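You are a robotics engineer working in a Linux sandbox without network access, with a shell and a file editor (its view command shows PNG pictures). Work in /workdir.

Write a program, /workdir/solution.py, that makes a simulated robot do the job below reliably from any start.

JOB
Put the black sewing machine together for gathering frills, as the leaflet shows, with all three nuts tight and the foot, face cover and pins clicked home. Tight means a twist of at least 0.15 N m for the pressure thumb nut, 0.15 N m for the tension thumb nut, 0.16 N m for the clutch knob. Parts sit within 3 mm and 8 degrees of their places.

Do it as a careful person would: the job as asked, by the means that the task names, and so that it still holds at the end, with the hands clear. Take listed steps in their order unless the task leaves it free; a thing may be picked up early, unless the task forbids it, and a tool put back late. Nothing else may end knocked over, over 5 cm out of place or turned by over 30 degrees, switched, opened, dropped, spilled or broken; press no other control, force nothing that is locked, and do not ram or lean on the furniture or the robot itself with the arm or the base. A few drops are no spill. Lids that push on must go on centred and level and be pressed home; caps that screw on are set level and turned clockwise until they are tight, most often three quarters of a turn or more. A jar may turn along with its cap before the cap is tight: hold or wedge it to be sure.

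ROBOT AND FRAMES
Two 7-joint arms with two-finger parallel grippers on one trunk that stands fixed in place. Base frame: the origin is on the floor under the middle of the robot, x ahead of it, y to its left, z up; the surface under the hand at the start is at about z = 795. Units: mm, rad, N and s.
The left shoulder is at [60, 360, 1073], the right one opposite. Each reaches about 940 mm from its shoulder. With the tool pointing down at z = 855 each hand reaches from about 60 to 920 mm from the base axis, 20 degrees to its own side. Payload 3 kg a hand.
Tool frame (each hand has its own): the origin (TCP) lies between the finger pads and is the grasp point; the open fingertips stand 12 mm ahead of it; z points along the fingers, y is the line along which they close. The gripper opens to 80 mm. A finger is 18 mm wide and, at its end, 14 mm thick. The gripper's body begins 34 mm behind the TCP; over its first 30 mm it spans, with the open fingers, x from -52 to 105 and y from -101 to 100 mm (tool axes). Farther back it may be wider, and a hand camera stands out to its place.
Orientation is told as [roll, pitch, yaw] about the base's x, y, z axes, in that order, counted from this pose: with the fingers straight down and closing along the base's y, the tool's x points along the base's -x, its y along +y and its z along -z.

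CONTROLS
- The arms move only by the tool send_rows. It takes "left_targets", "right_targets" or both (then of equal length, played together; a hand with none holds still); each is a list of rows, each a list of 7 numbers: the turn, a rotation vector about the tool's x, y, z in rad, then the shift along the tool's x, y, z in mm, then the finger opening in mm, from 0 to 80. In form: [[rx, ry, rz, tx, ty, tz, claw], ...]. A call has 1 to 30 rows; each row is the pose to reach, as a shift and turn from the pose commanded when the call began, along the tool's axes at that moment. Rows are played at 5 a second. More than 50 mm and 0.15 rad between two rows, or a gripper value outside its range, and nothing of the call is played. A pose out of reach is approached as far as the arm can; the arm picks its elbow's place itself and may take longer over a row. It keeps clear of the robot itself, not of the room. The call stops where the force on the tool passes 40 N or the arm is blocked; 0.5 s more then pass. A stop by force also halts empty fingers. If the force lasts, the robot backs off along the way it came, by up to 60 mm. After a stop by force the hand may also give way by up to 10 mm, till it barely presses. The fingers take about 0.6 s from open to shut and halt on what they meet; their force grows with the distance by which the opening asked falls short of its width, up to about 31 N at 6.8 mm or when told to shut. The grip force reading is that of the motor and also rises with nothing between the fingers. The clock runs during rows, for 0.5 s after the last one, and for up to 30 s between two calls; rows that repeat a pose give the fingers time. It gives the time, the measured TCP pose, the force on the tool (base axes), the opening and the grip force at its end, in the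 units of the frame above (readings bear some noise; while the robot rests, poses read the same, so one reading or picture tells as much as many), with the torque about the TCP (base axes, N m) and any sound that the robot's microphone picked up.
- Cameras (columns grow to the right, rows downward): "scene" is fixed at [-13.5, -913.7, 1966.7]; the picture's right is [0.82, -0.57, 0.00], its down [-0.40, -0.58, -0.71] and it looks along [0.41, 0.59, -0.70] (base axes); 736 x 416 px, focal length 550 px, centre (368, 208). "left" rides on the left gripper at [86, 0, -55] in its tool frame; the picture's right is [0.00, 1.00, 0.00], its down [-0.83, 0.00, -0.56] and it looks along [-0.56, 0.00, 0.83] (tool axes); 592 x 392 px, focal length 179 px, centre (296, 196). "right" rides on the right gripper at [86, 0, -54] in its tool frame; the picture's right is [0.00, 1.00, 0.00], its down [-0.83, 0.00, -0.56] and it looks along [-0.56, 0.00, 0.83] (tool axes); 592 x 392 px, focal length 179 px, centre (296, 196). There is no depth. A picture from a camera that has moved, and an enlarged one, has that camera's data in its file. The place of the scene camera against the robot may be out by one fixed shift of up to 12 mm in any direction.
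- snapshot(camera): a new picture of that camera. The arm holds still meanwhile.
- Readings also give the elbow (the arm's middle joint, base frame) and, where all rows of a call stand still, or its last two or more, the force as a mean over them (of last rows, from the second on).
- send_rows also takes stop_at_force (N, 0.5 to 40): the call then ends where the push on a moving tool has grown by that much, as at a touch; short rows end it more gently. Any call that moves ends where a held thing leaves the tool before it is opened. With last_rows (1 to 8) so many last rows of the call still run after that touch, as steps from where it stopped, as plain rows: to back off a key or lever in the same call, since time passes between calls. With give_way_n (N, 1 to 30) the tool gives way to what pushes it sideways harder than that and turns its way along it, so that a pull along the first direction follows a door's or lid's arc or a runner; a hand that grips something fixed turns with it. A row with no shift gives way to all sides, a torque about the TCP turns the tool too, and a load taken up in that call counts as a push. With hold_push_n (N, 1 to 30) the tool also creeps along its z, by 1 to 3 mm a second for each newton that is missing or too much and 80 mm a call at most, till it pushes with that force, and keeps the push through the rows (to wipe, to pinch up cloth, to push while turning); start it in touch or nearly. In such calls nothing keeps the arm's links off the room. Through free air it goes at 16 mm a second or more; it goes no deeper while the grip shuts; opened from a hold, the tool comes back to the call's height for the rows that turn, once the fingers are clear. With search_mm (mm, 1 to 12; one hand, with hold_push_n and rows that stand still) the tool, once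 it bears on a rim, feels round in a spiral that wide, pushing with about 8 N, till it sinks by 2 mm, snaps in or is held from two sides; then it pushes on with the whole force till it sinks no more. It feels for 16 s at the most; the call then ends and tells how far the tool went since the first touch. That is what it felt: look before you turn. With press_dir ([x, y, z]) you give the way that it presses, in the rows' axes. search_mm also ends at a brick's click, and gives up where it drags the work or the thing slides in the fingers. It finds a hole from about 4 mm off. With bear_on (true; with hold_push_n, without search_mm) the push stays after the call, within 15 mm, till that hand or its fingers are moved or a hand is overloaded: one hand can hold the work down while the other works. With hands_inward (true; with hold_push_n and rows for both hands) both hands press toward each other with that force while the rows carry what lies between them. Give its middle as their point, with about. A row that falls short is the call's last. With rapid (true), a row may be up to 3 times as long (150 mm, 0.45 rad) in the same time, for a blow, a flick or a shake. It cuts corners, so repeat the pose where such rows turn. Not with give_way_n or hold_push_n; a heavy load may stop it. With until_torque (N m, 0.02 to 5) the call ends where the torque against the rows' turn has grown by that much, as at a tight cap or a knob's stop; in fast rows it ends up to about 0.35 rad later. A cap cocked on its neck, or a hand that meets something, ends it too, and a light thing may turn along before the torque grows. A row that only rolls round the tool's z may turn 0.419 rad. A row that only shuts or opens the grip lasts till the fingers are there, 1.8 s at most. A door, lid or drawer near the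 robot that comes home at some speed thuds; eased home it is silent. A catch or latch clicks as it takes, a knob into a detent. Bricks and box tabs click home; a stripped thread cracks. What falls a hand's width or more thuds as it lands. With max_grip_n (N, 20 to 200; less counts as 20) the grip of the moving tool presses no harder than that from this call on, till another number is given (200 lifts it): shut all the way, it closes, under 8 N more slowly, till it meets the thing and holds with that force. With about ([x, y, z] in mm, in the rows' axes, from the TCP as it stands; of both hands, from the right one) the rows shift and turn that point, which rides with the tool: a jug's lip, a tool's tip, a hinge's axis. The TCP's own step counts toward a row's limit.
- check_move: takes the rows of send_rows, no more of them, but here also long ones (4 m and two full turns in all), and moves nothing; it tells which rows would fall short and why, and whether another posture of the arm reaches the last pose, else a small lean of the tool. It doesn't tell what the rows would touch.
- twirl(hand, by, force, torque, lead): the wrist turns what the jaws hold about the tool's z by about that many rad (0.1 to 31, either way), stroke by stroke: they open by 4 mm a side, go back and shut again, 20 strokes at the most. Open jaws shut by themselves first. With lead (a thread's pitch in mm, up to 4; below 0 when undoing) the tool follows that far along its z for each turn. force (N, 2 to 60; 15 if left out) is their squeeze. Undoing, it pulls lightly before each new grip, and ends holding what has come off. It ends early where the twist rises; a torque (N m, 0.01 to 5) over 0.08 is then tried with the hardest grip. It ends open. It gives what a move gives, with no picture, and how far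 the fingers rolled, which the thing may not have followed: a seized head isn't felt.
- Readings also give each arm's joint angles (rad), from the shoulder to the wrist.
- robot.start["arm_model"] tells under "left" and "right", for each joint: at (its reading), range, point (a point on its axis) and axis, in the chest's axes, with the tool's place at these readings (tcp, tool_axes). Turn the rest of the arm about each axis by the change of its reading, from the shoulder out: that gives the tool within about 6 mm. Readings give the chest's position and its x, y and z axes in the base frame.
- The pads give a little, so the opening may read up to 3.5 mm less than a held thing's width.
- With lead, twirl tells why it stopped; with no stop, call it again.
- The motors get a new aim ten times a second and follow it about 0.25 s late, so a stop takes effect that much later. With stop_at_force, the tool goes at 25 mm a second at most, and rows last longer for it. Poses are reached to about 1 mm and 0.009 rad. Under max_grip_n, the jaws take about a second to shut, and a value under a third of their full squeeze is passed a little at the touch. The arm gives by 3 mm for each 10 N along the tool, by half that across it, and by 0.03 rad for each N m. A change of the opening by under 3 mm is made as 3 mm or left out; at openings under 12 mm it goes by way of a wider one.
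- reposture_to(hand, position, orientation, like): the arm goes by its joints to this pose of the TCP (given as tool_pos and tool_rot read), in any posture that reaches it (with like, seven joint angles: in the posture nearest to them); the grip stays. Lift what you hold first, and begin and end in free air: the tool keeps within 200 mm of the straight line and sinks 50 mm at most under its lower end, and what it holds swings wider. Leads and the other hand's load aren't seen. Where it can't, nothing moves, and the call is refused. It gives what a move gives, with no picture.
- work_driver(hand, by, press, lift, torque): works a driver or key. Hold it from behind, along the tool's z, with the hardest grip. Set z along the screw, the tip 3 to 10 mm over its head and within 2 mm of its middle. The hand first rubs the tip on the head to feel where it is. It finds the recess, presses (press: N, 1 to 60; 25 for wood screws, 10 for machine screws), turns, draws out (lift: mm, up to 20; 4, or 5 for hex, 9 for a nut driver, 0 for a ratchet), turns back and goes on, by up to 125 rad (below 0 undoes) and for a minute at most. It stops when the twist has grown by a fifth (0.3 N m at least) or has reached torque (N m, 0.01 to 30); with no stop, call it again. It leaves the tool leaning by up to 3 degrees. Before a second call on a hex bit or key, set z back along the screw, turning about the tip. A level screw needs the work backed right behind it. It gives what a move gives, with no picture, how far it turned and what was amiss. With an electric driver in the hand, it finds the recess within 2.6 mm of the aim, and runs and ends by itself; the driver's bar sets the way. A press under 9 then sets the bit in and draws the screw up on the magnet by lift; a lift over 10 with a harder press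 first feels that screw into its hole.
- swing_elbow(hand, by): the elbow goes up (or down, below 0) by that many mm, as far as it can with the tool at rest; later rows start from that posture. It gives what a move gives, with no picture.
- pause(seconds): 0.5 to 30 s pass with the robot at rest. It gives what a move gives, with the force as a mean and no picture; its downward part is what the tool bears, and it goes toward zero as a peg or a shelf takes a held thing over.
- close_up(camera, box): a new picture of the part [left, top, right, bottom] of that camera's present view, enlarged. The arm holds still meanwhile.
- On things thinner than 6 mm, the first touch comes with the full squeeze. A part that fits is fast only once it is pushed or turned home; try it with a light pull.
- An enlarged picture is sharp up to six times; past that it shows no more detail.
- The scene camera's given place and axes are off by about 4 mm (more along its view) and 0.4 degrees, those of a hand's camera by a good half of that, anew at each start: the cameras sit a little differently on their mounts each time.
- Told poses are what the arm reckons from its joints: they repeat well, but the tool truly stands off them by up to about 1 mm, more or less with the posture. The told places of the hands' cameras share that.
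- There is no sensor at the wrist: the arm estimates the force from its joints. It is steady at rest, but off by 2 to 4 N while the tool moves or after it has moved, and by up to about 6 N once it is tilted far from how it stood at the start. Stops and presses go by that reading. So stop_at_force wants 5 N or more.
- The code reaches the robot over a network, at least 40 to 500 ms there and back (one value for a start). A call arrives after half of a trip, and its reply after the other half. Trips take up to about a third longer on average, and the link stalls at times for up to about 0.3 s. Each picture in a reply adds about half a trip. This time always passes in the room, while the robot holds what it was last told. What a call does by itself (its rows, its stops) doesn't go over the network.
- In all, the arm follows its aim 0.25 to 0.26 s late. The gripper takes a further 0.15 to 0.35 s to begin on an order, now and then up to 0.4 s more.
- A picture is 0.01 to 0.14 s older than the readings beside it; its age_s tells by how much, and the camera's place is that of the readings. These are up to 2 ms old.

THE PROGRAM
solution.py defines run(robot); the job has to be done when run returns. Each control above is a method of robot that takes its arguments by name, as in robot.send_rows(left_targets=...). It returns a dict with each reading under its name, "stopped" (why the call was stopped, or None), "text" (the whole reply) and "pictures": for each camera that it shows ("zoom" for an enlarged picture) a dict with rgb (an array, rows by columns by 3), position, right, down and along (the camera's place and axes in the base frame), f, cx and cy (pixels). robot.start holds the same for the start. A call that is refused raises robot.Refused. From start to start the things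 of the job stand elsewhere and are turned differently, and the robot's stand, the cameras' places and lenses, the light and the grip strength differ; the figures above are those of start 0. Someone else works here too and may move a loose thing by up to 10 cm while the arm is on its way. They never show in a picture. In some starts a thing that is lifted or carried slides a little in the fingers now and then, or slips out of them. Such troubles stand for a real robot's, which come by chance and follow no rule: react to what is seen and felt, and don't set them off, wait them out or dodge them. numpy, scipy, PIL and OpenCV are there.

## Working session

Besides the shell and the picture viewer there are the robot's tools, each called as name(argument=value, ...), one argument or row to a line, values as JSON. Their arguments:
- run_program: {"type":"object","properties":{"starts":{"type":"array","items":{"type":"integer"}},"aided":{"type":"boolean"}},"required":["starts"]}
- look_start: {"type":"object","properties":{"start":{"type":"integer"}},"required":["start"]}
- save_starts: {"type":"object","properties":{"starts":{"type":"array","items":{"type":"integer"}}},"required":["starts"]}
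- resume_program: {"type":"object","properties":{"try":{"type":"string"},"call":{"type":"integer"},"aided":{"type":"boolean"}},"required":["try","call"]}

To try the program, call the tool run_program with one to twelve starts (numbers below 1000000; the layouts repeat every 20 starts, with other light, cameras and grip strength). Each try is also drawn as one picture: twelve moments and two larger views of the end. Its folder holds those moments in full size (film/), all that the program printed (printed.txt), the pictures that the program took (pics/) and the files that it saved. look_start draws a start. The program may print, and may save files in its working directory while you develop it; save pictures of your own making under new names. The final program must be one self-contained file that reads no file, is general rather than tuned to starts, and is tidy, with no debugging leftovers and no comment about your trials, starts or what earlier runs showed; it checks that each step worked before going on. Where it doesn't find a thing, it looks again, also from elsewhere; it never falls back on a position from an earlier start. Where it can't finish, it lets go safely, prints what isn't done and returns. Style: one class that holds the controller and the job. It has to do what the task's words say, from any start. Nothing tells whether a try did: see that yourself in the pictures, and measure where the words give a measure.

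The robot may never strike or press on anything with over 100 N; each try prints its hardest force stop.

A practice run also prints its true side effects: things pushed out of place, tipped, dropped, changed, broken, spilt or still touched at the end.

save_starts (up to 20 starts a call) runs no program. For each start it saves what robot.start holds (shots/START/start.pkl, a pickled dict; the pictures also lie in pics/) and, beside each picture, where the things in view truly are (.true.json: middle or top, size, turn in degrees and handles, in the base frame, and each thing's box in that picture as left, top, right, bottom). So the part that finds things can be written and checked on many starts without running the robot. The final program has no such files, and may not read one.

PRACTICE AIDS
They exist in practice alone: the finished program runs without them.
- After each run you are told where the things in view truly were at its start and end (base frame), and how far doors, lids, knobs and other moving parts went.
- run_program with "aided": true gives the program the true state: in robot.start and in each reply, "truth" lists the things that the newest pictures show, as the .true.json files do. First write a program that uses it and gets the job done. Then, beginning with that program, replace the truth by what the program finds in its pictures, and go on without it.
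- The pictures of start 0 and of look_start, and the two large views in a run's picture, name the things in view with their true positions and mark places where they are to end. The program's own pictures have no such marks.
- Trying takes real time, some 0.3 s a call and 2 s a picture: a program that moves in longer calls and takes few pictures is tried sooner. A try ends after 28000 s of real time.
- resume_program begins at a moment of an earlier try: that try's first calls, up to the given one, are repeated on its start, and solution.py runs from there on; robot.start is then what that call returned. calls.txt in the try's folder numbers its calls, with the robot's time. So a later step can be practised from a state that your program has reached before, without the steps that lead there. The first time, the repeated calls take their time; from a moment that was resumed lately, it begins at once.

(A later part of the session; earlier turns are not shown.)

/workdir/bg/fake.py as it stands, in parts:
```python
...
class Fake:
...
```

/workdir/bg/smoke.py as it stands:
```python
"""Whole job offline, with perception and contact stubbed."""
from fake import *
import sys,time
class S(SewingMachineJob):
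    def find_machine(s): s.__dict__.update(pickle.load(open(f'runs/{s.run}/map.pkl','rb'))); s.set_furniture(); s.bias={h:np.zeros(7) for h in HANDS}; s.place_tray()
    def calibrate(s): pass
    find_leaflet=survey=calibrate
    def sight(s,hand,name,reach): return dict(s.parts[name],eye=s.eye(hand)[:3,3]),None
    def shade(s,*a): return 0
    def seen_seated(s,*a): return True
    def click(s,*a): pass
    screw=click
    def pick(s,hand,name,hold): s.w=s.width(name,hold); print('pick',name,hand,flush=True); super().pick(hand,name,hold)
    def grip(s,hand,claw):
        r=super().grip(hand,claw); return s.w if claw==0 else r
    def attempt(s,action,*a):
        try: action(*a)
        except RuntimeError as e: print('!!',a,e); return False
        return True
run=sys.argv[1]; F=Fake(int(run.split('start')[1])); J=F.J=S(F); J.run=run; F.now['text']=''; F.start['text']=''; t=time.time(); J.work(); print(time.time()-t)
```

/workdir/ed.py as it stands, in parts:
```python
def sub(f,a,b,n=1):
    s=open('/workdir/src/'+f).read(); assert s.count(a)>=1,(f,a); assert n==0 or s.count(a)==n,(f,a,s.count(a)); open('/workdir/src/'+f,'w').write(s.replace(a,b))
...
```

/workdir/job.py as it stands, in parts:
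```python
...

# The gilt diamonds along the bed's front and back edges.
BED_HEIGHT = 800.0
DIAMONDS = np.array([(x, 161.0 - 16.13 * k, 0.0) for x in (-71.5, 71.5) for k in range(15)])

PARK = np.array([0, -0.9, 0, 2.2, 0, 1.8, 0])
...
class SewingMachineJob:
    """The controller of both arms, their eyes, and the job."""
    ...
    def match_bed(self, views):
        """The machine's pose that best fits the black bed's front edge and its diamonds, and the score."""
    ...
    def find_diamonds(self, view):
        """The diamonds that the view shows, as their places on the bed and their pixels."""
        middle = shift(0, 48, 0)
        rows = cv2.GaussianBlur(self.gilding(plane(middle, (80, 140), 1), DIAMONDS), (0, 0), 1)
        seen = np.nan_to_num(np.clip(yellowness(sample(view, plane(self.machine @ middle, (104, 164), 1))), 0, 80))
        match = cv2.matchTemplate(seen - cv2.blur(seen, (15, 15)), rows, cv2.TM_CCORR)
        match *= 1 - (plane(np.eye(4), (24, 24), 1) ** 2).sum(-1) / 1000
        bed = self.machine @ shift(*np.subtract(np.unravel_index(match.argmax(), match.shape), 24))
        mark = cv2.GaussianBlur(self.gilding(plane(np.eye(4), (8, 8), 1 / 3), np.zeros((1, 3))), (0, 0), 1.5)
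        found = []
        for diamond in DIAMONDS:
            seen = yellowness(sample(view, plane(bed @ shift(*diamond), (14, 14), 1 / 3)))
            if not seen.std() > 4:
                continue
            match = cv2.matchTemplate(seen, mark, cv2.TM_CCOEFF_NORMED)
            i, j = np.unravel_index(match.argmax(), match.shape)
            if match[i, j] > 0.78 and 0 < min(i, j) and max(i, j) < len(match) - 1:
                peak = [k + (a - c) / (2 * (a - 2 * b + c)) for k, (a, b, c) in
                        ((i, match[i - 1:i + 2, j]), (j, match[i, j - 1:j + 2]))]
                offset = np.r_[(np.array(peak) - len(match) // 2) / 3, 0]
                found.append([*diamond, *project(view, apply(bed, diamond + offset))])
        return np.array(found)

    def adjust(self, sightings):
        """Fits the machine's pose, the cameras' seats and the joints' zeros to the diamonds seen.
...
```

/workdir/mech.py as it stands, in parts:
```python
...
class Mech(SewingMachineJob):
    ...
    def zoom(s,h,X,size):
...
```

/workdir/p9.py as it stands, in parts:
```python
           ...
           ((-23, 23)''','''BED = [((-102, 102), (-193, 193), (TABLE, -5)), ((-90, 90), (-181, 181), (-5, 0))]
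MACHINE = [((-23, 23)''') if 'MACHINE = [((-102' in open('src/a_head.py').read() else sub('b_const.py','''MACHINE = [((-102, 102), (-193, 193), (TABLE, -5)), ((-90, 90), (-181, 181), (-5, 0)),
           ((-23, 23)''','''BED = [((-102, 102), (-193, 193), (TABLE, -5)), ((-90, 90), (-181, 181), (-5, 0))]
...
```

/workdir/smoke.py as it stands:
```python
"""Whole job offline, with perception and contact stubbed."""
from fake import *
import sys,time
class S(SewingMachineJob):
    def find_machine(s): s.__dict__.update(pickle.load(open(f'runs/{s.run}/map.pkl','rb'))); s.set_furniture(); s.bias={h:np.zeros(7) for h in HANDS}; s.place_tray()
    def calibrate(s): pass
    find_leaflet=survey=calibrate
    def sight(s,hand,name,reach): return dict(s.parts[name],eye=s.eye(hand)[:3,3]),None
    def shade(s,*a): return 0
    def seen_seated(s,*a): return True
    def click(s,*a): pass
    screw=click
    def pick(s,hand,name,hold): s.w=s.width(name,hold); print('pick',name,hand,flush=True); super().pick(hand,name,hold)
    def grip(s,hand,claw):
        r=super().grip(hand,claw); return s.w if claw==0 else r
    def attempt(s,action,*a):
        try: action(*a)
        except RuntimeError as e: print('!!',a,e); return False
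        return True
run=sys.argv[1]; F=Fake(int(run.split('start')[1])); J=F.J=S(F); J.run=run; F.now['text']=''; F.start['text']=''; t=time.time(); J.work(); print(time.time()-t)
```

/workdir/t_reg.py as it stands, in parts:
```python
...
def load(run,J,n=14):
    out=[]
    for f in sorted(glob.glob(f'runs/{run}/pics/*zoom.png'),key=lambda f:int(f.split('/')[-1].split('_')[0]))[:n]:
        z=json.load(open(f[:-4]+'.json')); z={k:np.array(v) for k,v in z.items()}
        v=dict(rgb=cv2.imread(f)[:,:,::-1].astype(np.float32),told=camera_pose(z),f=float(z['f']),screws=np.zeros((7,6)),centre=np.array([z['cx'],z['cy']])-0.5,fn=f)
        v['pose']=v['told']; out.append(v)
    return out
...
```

View /workdir/v/a.png

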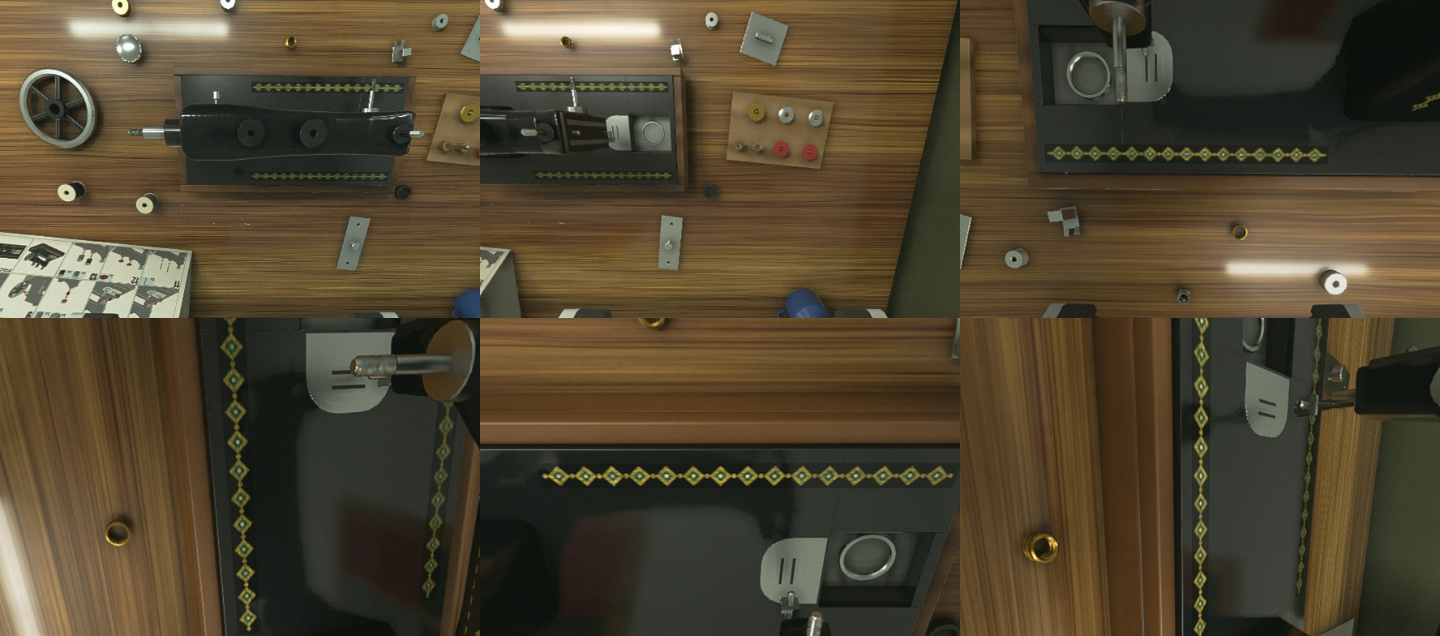

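```bash
cd /workdir; python3 - <<'E'
from ed import *
sub('b_const.py','''DIAMONDS = np.array([(x, 161.0 - 16.13 * k, 0.0) for x in (-71.5, 71.5) for k in range(15)])
''','''DIAMONDS, PAST_THE_ENDS = (np.array([(x, 161.0 - 16.13 * k, 0.0) for x in (-71.5, 71.5) for k in places])
                           for places in (range(15), (-1, 15)))
''')
sub('b_const.py',"front and back edges.","front and back edges, and the places where their rows would go on.")
sub(d,'''        """The diamonds that the view shows, as their places on the bed and their pixels."""
''','''        """The diamonds that the view shows, as their places on the bed and their pixels.

        One that is found past the end of its row shows that all are counted one off.
        """
''')
sub(d,"        for diamond in DIAMONDS:\n","        for diamond in np.vstack([DIAMONDS, PAST_THE_ENDS]):\n")
sub(d,'''        return np.array(found)
''','''        found = np.reshape(found, (-1, 5))
        past = found[:, 1] - np.clip(found[:, 1], DIAMONDS[:, 1].min(), DIAMONDS[:, 1].max())
        found[:, 1] -= past.max(initial=0) + past.min(initial=0)
        return found
''')
E
sh build.sh; awk 'length>120' job.py; diff job.py final_036.py; cat > t_reg2.py <<'E'
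from t_reg import *
import final_036 as old
for run in sys.argv[1:]:
    k=int(run.split('start')[1]); F=Fake(k); J=F.J; vs=load(run,J); O=old.SewingMachineJob(F)
    if len(vs)<14: continue
    s,J.machine=J.match_bed(vs[:2]); rough=J.machine[1,3]; ns=[]; diff=[]; first=True
    if s<0.5: print(run,'low',s); continue
    for i,v in enumerate(vs[2:]):
        v['hand']='left' if i<6 else 'right'; O.machine=J.machine
        a,b=J.find_diamonds(v),O.find_diamonds(v).reshape(-1,5); ns.append(len(a))
        if a.shape!=b.shape or not np.array_equal(a,b): diff.append((i,len(b),len(a)))
        if first and len(a)>4: J.adjust([(v,a)]); first=False
    print(run,'rough err',round(rough-J.machine[1,3]),'y',J.machine[1,3].round(),ns[0],ns[6],'DIFF %s'%diff if diff else 'same',flush=True)
E
export OMP_NUM_THREADS=1 OPENBLAS_NUM_THREADS=1
(timeout 150 python3 t_reg2.py $(ls runs | grep -E '^(036|035|033)' | sort -r) > o1.txt 2>&1 &) ; timeout 150 python3 t_reg2.py $(ls runs | grep -E '^(034|032|028)'| sort -r) > o2.txt 2>&1; sleep 2; cat o1.txt o2.txt; timeout 60 python3 t_reg.py 036_start315 | cut -c1-60
```

```text
210c210
< # The gilt diamonds along the bed's front and back edges, and the places where their rows would go on.
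---
> # The gilt diamonds along the bed's front and back edges.
212,213c212
< DIAMONDS, PAST_THE_ENDS = (np.array([(x, 161.0 - 16.13 * k, 0.0) for x in (-71.5, 71.5) for k in places])
<                            for places in (range(15), (-1, 15)))
---
> DIAMONDS = np.array([(x, 161.0 - 16.13 * k, 0.0) for x in (-71.5, 71.5) for k in range(15)])
915,918c914
<         """The diamonds that the view shows, as their places on the bed and their pixels.
< 
<         One that is found past the end of its row shows that all are counted one off.
<         """
---
>         """The diamonds that the view shows, as their places on the bed and their pixels."""
927c923
<         for diamond in np.vstack([DIAMONDS, PAST_THE_ENDS]):
---
>         for diamond in DIAMONDS:
938,941c934
<         found = np.reshape(found, (-1, 5))
<         past = found[:, 1] - np.clip(found[:, 1], DIAMONDS[:, 1].min(), DIAMONDS[:, 1].max())
<         found[:, 1] -= past.max(initial=0) + past.min(initial=0)
<         return found
---
>         return np.array(found)
036_start315 rough err -11 y 69.0 15 15 DIFF [(0, 14, 15)]
036_start314 rough err 0 y 20.0 15 15 same
036_start313 rough err -5 y 123.0 15 15 same
036_start312 rough err -1 y -29.0 15 15 same
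036_start311 rough err -2 y 270.0 15 15 same
036_start310 rough err 3 y 69.0 15 15 same
036_start309 rough err -2 y -28.0 15 15 same
036_start308 rough err -3 y 421.0 15 24 same
036_start307 rough err 1 y -129.0 15 15 same
036_start306 rough err -3 y 23.0 15 15 same
036_start305 rough err 2 y -80.0 15 15 same
036_start304 rough err 5 y -33.0 15 15 same
035_start303 rough err 0 y -80.0 15 15 same
035_start302 rough err -12 y 170.0 15 15 DIFF [(0, 14, 15)]
035_start299 rough err 1 y 69.0 15 15 same
035_start297 rough err 3 y 219.0 15 15 same
035_start294 rough err -4 y 24.0 15 15 same
035_start292 rough err -3 y -31.0 15 15 same
035_start291 rough err 7 y 269.0 15 15 same
035_start290 rough err 0 y 72.0 15 15 same
035_start289 rough err 4 y -31.0 15 15 same
035_start288 rough err 1 y 421.0 15 25 same
035_start287 rough err -4 y -126.0 15 15 same
035_start286 rough err 2 y 20.0 15 15 same
033_start273 rough err 2 y 120.0 15 15 same
033_start272 rough err 2 y -29.0 15 15 same
033_start271 rough err 1 y 271.0 15 15 same
033_start270 rough err -3 y 69.0 15 15 same
034_start285 rough err 1 y -80.0 15 15 same
034_start284 rough err 0 y -28.0 15 15 same
034_start283 rough err 1 y -81.0 15 15 same
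034_start282 rough err -2 y 170.0 15 15 same
034_start281 rough err -1 y 121.0 15 15 same
034_start280 rough err -4 y 70.0 15 15 same
034_start279 rough err 3 y 69.0 15 15 same
034_start278 rough err -5 y -29.0 15 15 same
034_start277 rough err -2 y 222.0 15 15 same
034_start276 rough err 0 y 70.0 15 15 same
034_start275 rough err -3 y 73.0 15 15 same
034_start274 rough err 1 y 21.0 15 15 same
032_start269 rough err -7 y -29.0 15 15 same
032_start268 rough err -4 y 422.0 15 25 same
032_start267 rough err 0 y -130.0 15 15 same
032_start266 rough err 0 y 20.0 15 15 same
032_start265 rough err -4 y -78.0 15 15 same
032_start264 rough err 0 y -31.0 15 15 same
032_start263 rough err -2 y -78.0 15 15 same
032_start262 rough err 2 y 170.0 15 15 same
032_start261 rough err -2 y 122.0 15 15 same
032_start260 rough err -1 y 71.0 15 15 same
028_start259 rough err -2 y 72.0 15 15 same
028_start258 rough err 0 y -30.0 15 15 same
028_start256 rough err -4 y 72.0 15 15 same
028_start254 rough err 1 y 19.0 15 15 same
028_start253 rough err 3 y 121.0 15 15 same
028_start252 rough err -3 y -27.0 15 15 same
028_start249 rough err -7 y -29.0 15 15 same
028_start246 rough err 3 y 21.0 15 15 same
028_start243 rough err 0 y -80.0 15 15 same
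028_start241 rough err -1 y 123.0 15 15 same
036_start315 0.87 [438.  58. 800.] 0.0
0 15 -65.0 161.0 [441.52  69.04 799.58] [0.03]
1 17 -65.0 80.0 [439.82  70.36 799.43] [0.03 0.03]
2 14 -65.0 145.0 [440.08  70.45 798.28] [0.06 0.07 0.04]
3 21 -65.0 129.0 [439.59  70.49 800.07] [0.09 0.11 0.06 0.03
4 16 -65.0 145.0 [439.42  70.45 800.16] [0.13 0.12 0.18 0.12
5 16 -65.0 145.0 [439.36  70.53 800.2 ] [0.23 0.14 0.22 0.17
6 15 -65.0 161.0 [439.36  70.53 800.2 ] [0.22 0.14 0.22 0.17
7 18 -33.0 113.0 [439.47  70.49 800.17] [0.16 0.14 0.14 0.15
8 14 -65.0 145.0 [439.56  70.43 800.11] [0.25 0.15 0.13 0.14
9 20 -65.0 129.0 [439.7   70.43 800.17] [0.33 0.22 0.13 0.22
10 16 -65.0 161.0 [439.78  70.25 800.05] [0.4  0.31 0.16 0.2
```

```bash
cd /workdir; python3 - <<'E'
import cv2,numpy as np,glob
ims=[]
for k in range(304,315):
    d=f'runs/036_start{k}'
    fs=sorted(glob.glob(d+'/pics/*zoom.png'),key=lambda f:int(f.split('/')[-1].split('_')[0]))
    e=cv2.imread(sorted(glob.glob(d+'/film/11_*'))[0]); ims.append(cv2.resize(e,(640,400))); cv2.putText(ims[-1],str(k),(4,36),0,0.7,(0,255,0),2)
ims.append(0*ims[0])
cv2.imwrite('v/b.png',np.vstack([np.hstack(ims[i:i+3]) for i in range(0,12,3)]))
E
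```

```text
(no output)
```

View /workdir/v/b.png

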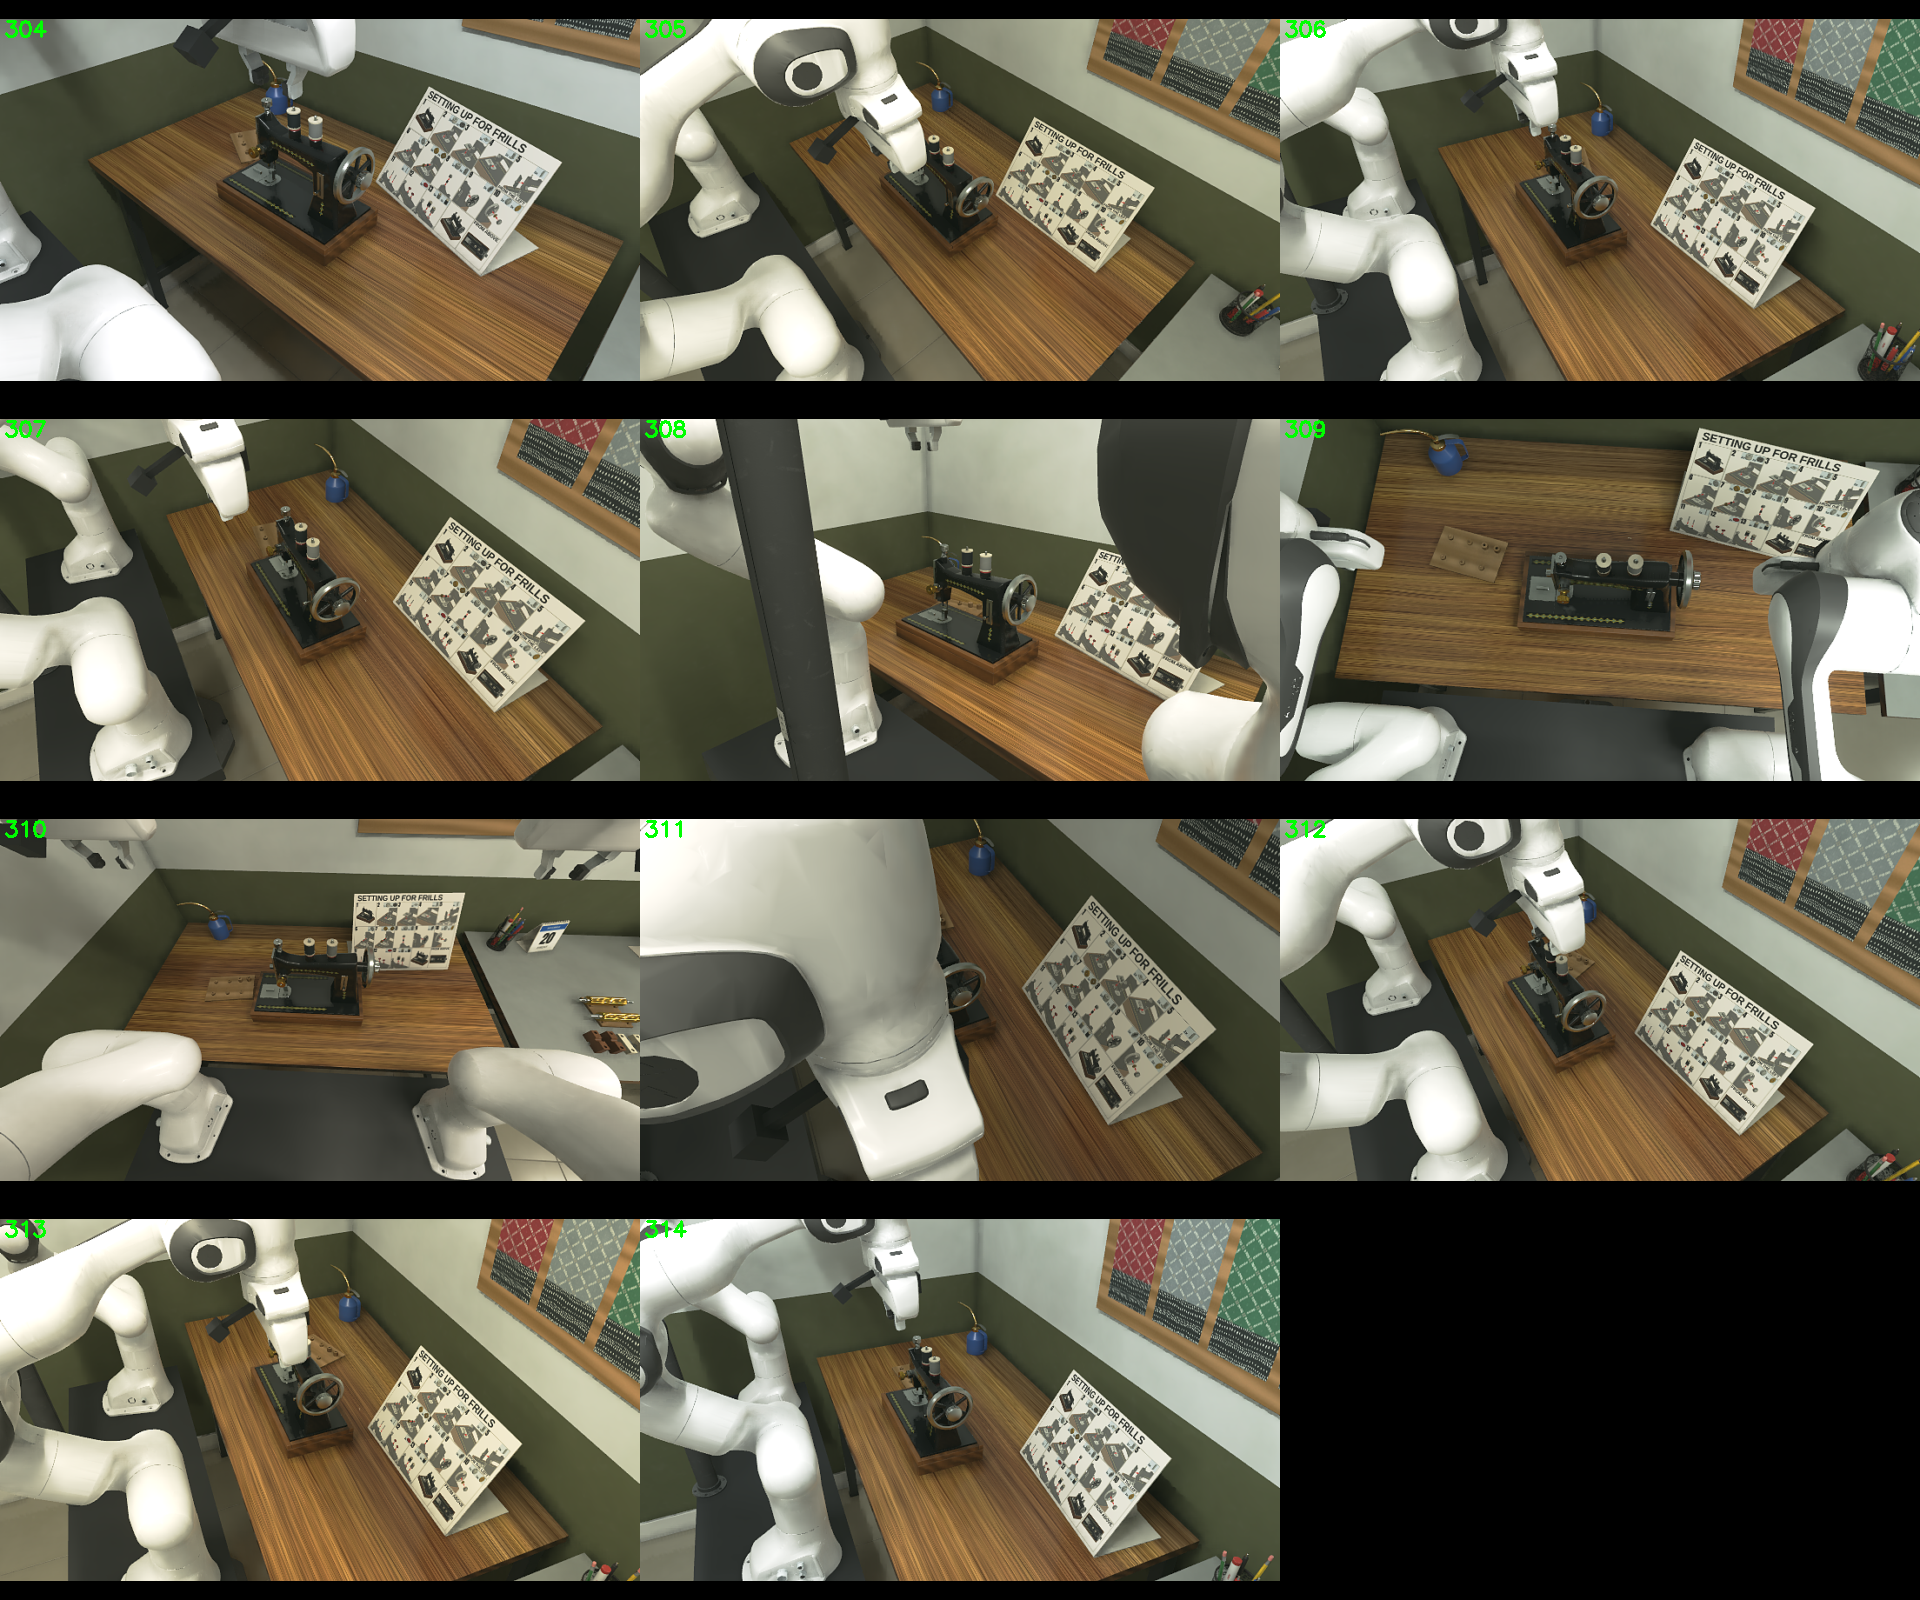

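```bash
cd /workdir && ls && diff job.py solution.py
```

```text
D017.pkl
M.pkl
P0.pkl
Q0.pkl
__pycache__
ba.py
bg
build.sh
collect.py
dev.py
devjob.py
dr.sh
drop.py
drop2.py
drop3.py
ds.py
ed.py
fake.py
feas.py
feas2.py
feas3.py
feas4.py
feas5.py
feas6.py
final_036.py
geo.py
harness.py
iss.sh
job.py
last.sh
lay.py
lg.py
lg2.py
lg3.py
mech.py
mkdev.sh
mosaic.py
o1.txt
o2.txt
ov.py
p1.py
p10.py
p11.py
p12.py
p13.py
p14.py
p15.py
p16.py
p17.py
p2.py
p3.py
p4.py
p5.py
p6.py
p7.py
p8.py
p9.py
pics
pics.py
resume.txt
runs
s1.txt
s2.txt
sheet.py
shots
smoke.py
solution.py
solution_dev.py
src
src_020
src_021
src_023
src_025
src_026
src_028
src_030
src_031
src_031a
src_032
src_033
src_034
src_035
src_036
start0
stub.py
t_awk.py
t_awk2.py
t_awk3.py
t_b3.py
t_b4.py
t_b5.py
t_b6.py
t_b7.py
t_c1.py
t_c2.py
t_c3.py
t_c4.py
t_c5.py
t_c6.py
t_cal.py
t_cal2.py
t_ch.py
t_d1.py
t_d2.py
t_det.py
t_e1.py
t_e10.py
t_e11.py
t_e2.py
t_e3.py
t_e4.py
t_e5.py
t_e6.py
t_e7.py
t_e8.py
t_e9.py
t_ex.py
t_flip.py
t_foot.py
t_h.py
t_hold.py
t_kin.py
t_lea.py
t_ly.py
t_ly2.py
t_ly3.py
t_odd.py
t_p2.py
t_p3.py
t_p4.py
t_p5.py
t_p6.py
t_p7.py
t_p8.py
t_par.py
t_plan.py
t_plate.py
t_r.py
t_ref.py
t_refu.py
t_reg.py
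t_reg2.py
t_route.py
t_rz.py
t_s.py
t_seat.py
t_seat2.py
t_self.py
t_slip.py
t_slip2.py
tr.sh
truth.py
tw.py
v
v1.py
v2.py
v3.py
v4.py
v5.py
v6.py
v7.py
v8.py
v9.py
vv.py
210c210
< # The gilt diamonds along the bed's front and back edges, and the places where their rows would go on.
---
> # The gilt diamonds along the bed's front and back edges.
212,213c212
< DIAMONDS, PAST_THE_ENDS = (np.array([(x, 161.0 - 16.13 * k, 0.0) for x in (-71.5, 71.5) for k in places])
<                            for places in (range(15), (-1, 15)))
---
> DIAMONDS = np.array([(x, 161.0 - 16.13 * k, 0.0) for x in (-71.5, 71.5) for k in range(15)])
915,918c914
<         """The diamonds that the view shows, as their places on the bed and their pixels.
< 
<         One that is found past the end of its row shows that all are counted one off.
<         """
---
>         """The diamonds that the view shows, as their places on the bed and their pixels."""
927c923
<         for diamond in np.vstack([DIAMONDS, PAST_THE_ENDS]):
---
>         for diamond in DIAMONDS:
938,941c934
<         found = np.reshape(found, (-1, 5))
<         past = found[:, 1] - np.clip(found[:, 1], DIAMONDS[:, 1].min(), DIAMONDS[:, 1].max())
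<         found[:, 1] -= past.max(initial=0) + past.min(initial=0)
<         return found
---
>         return np.array(found)
```

```bash
cd /workdir && cp job.py solution.py && rm -rf src_037 && cp -r src src_037 && cp solution.py final_037.py && python3 -m py_compile solution.py && (timeout 110 python3 smoke.py 035_start299 2>&1 | tail -8); ls runs | grep -E "start3(1[6-9]|2[0-9])" | head
```

```text
pick pin 1 left
pick pin 2 left
pick felt 1 left
pick felt 2 left
pick reel 1 left
pick reel 2 right
The machine is put together.
79.88294100761414
```

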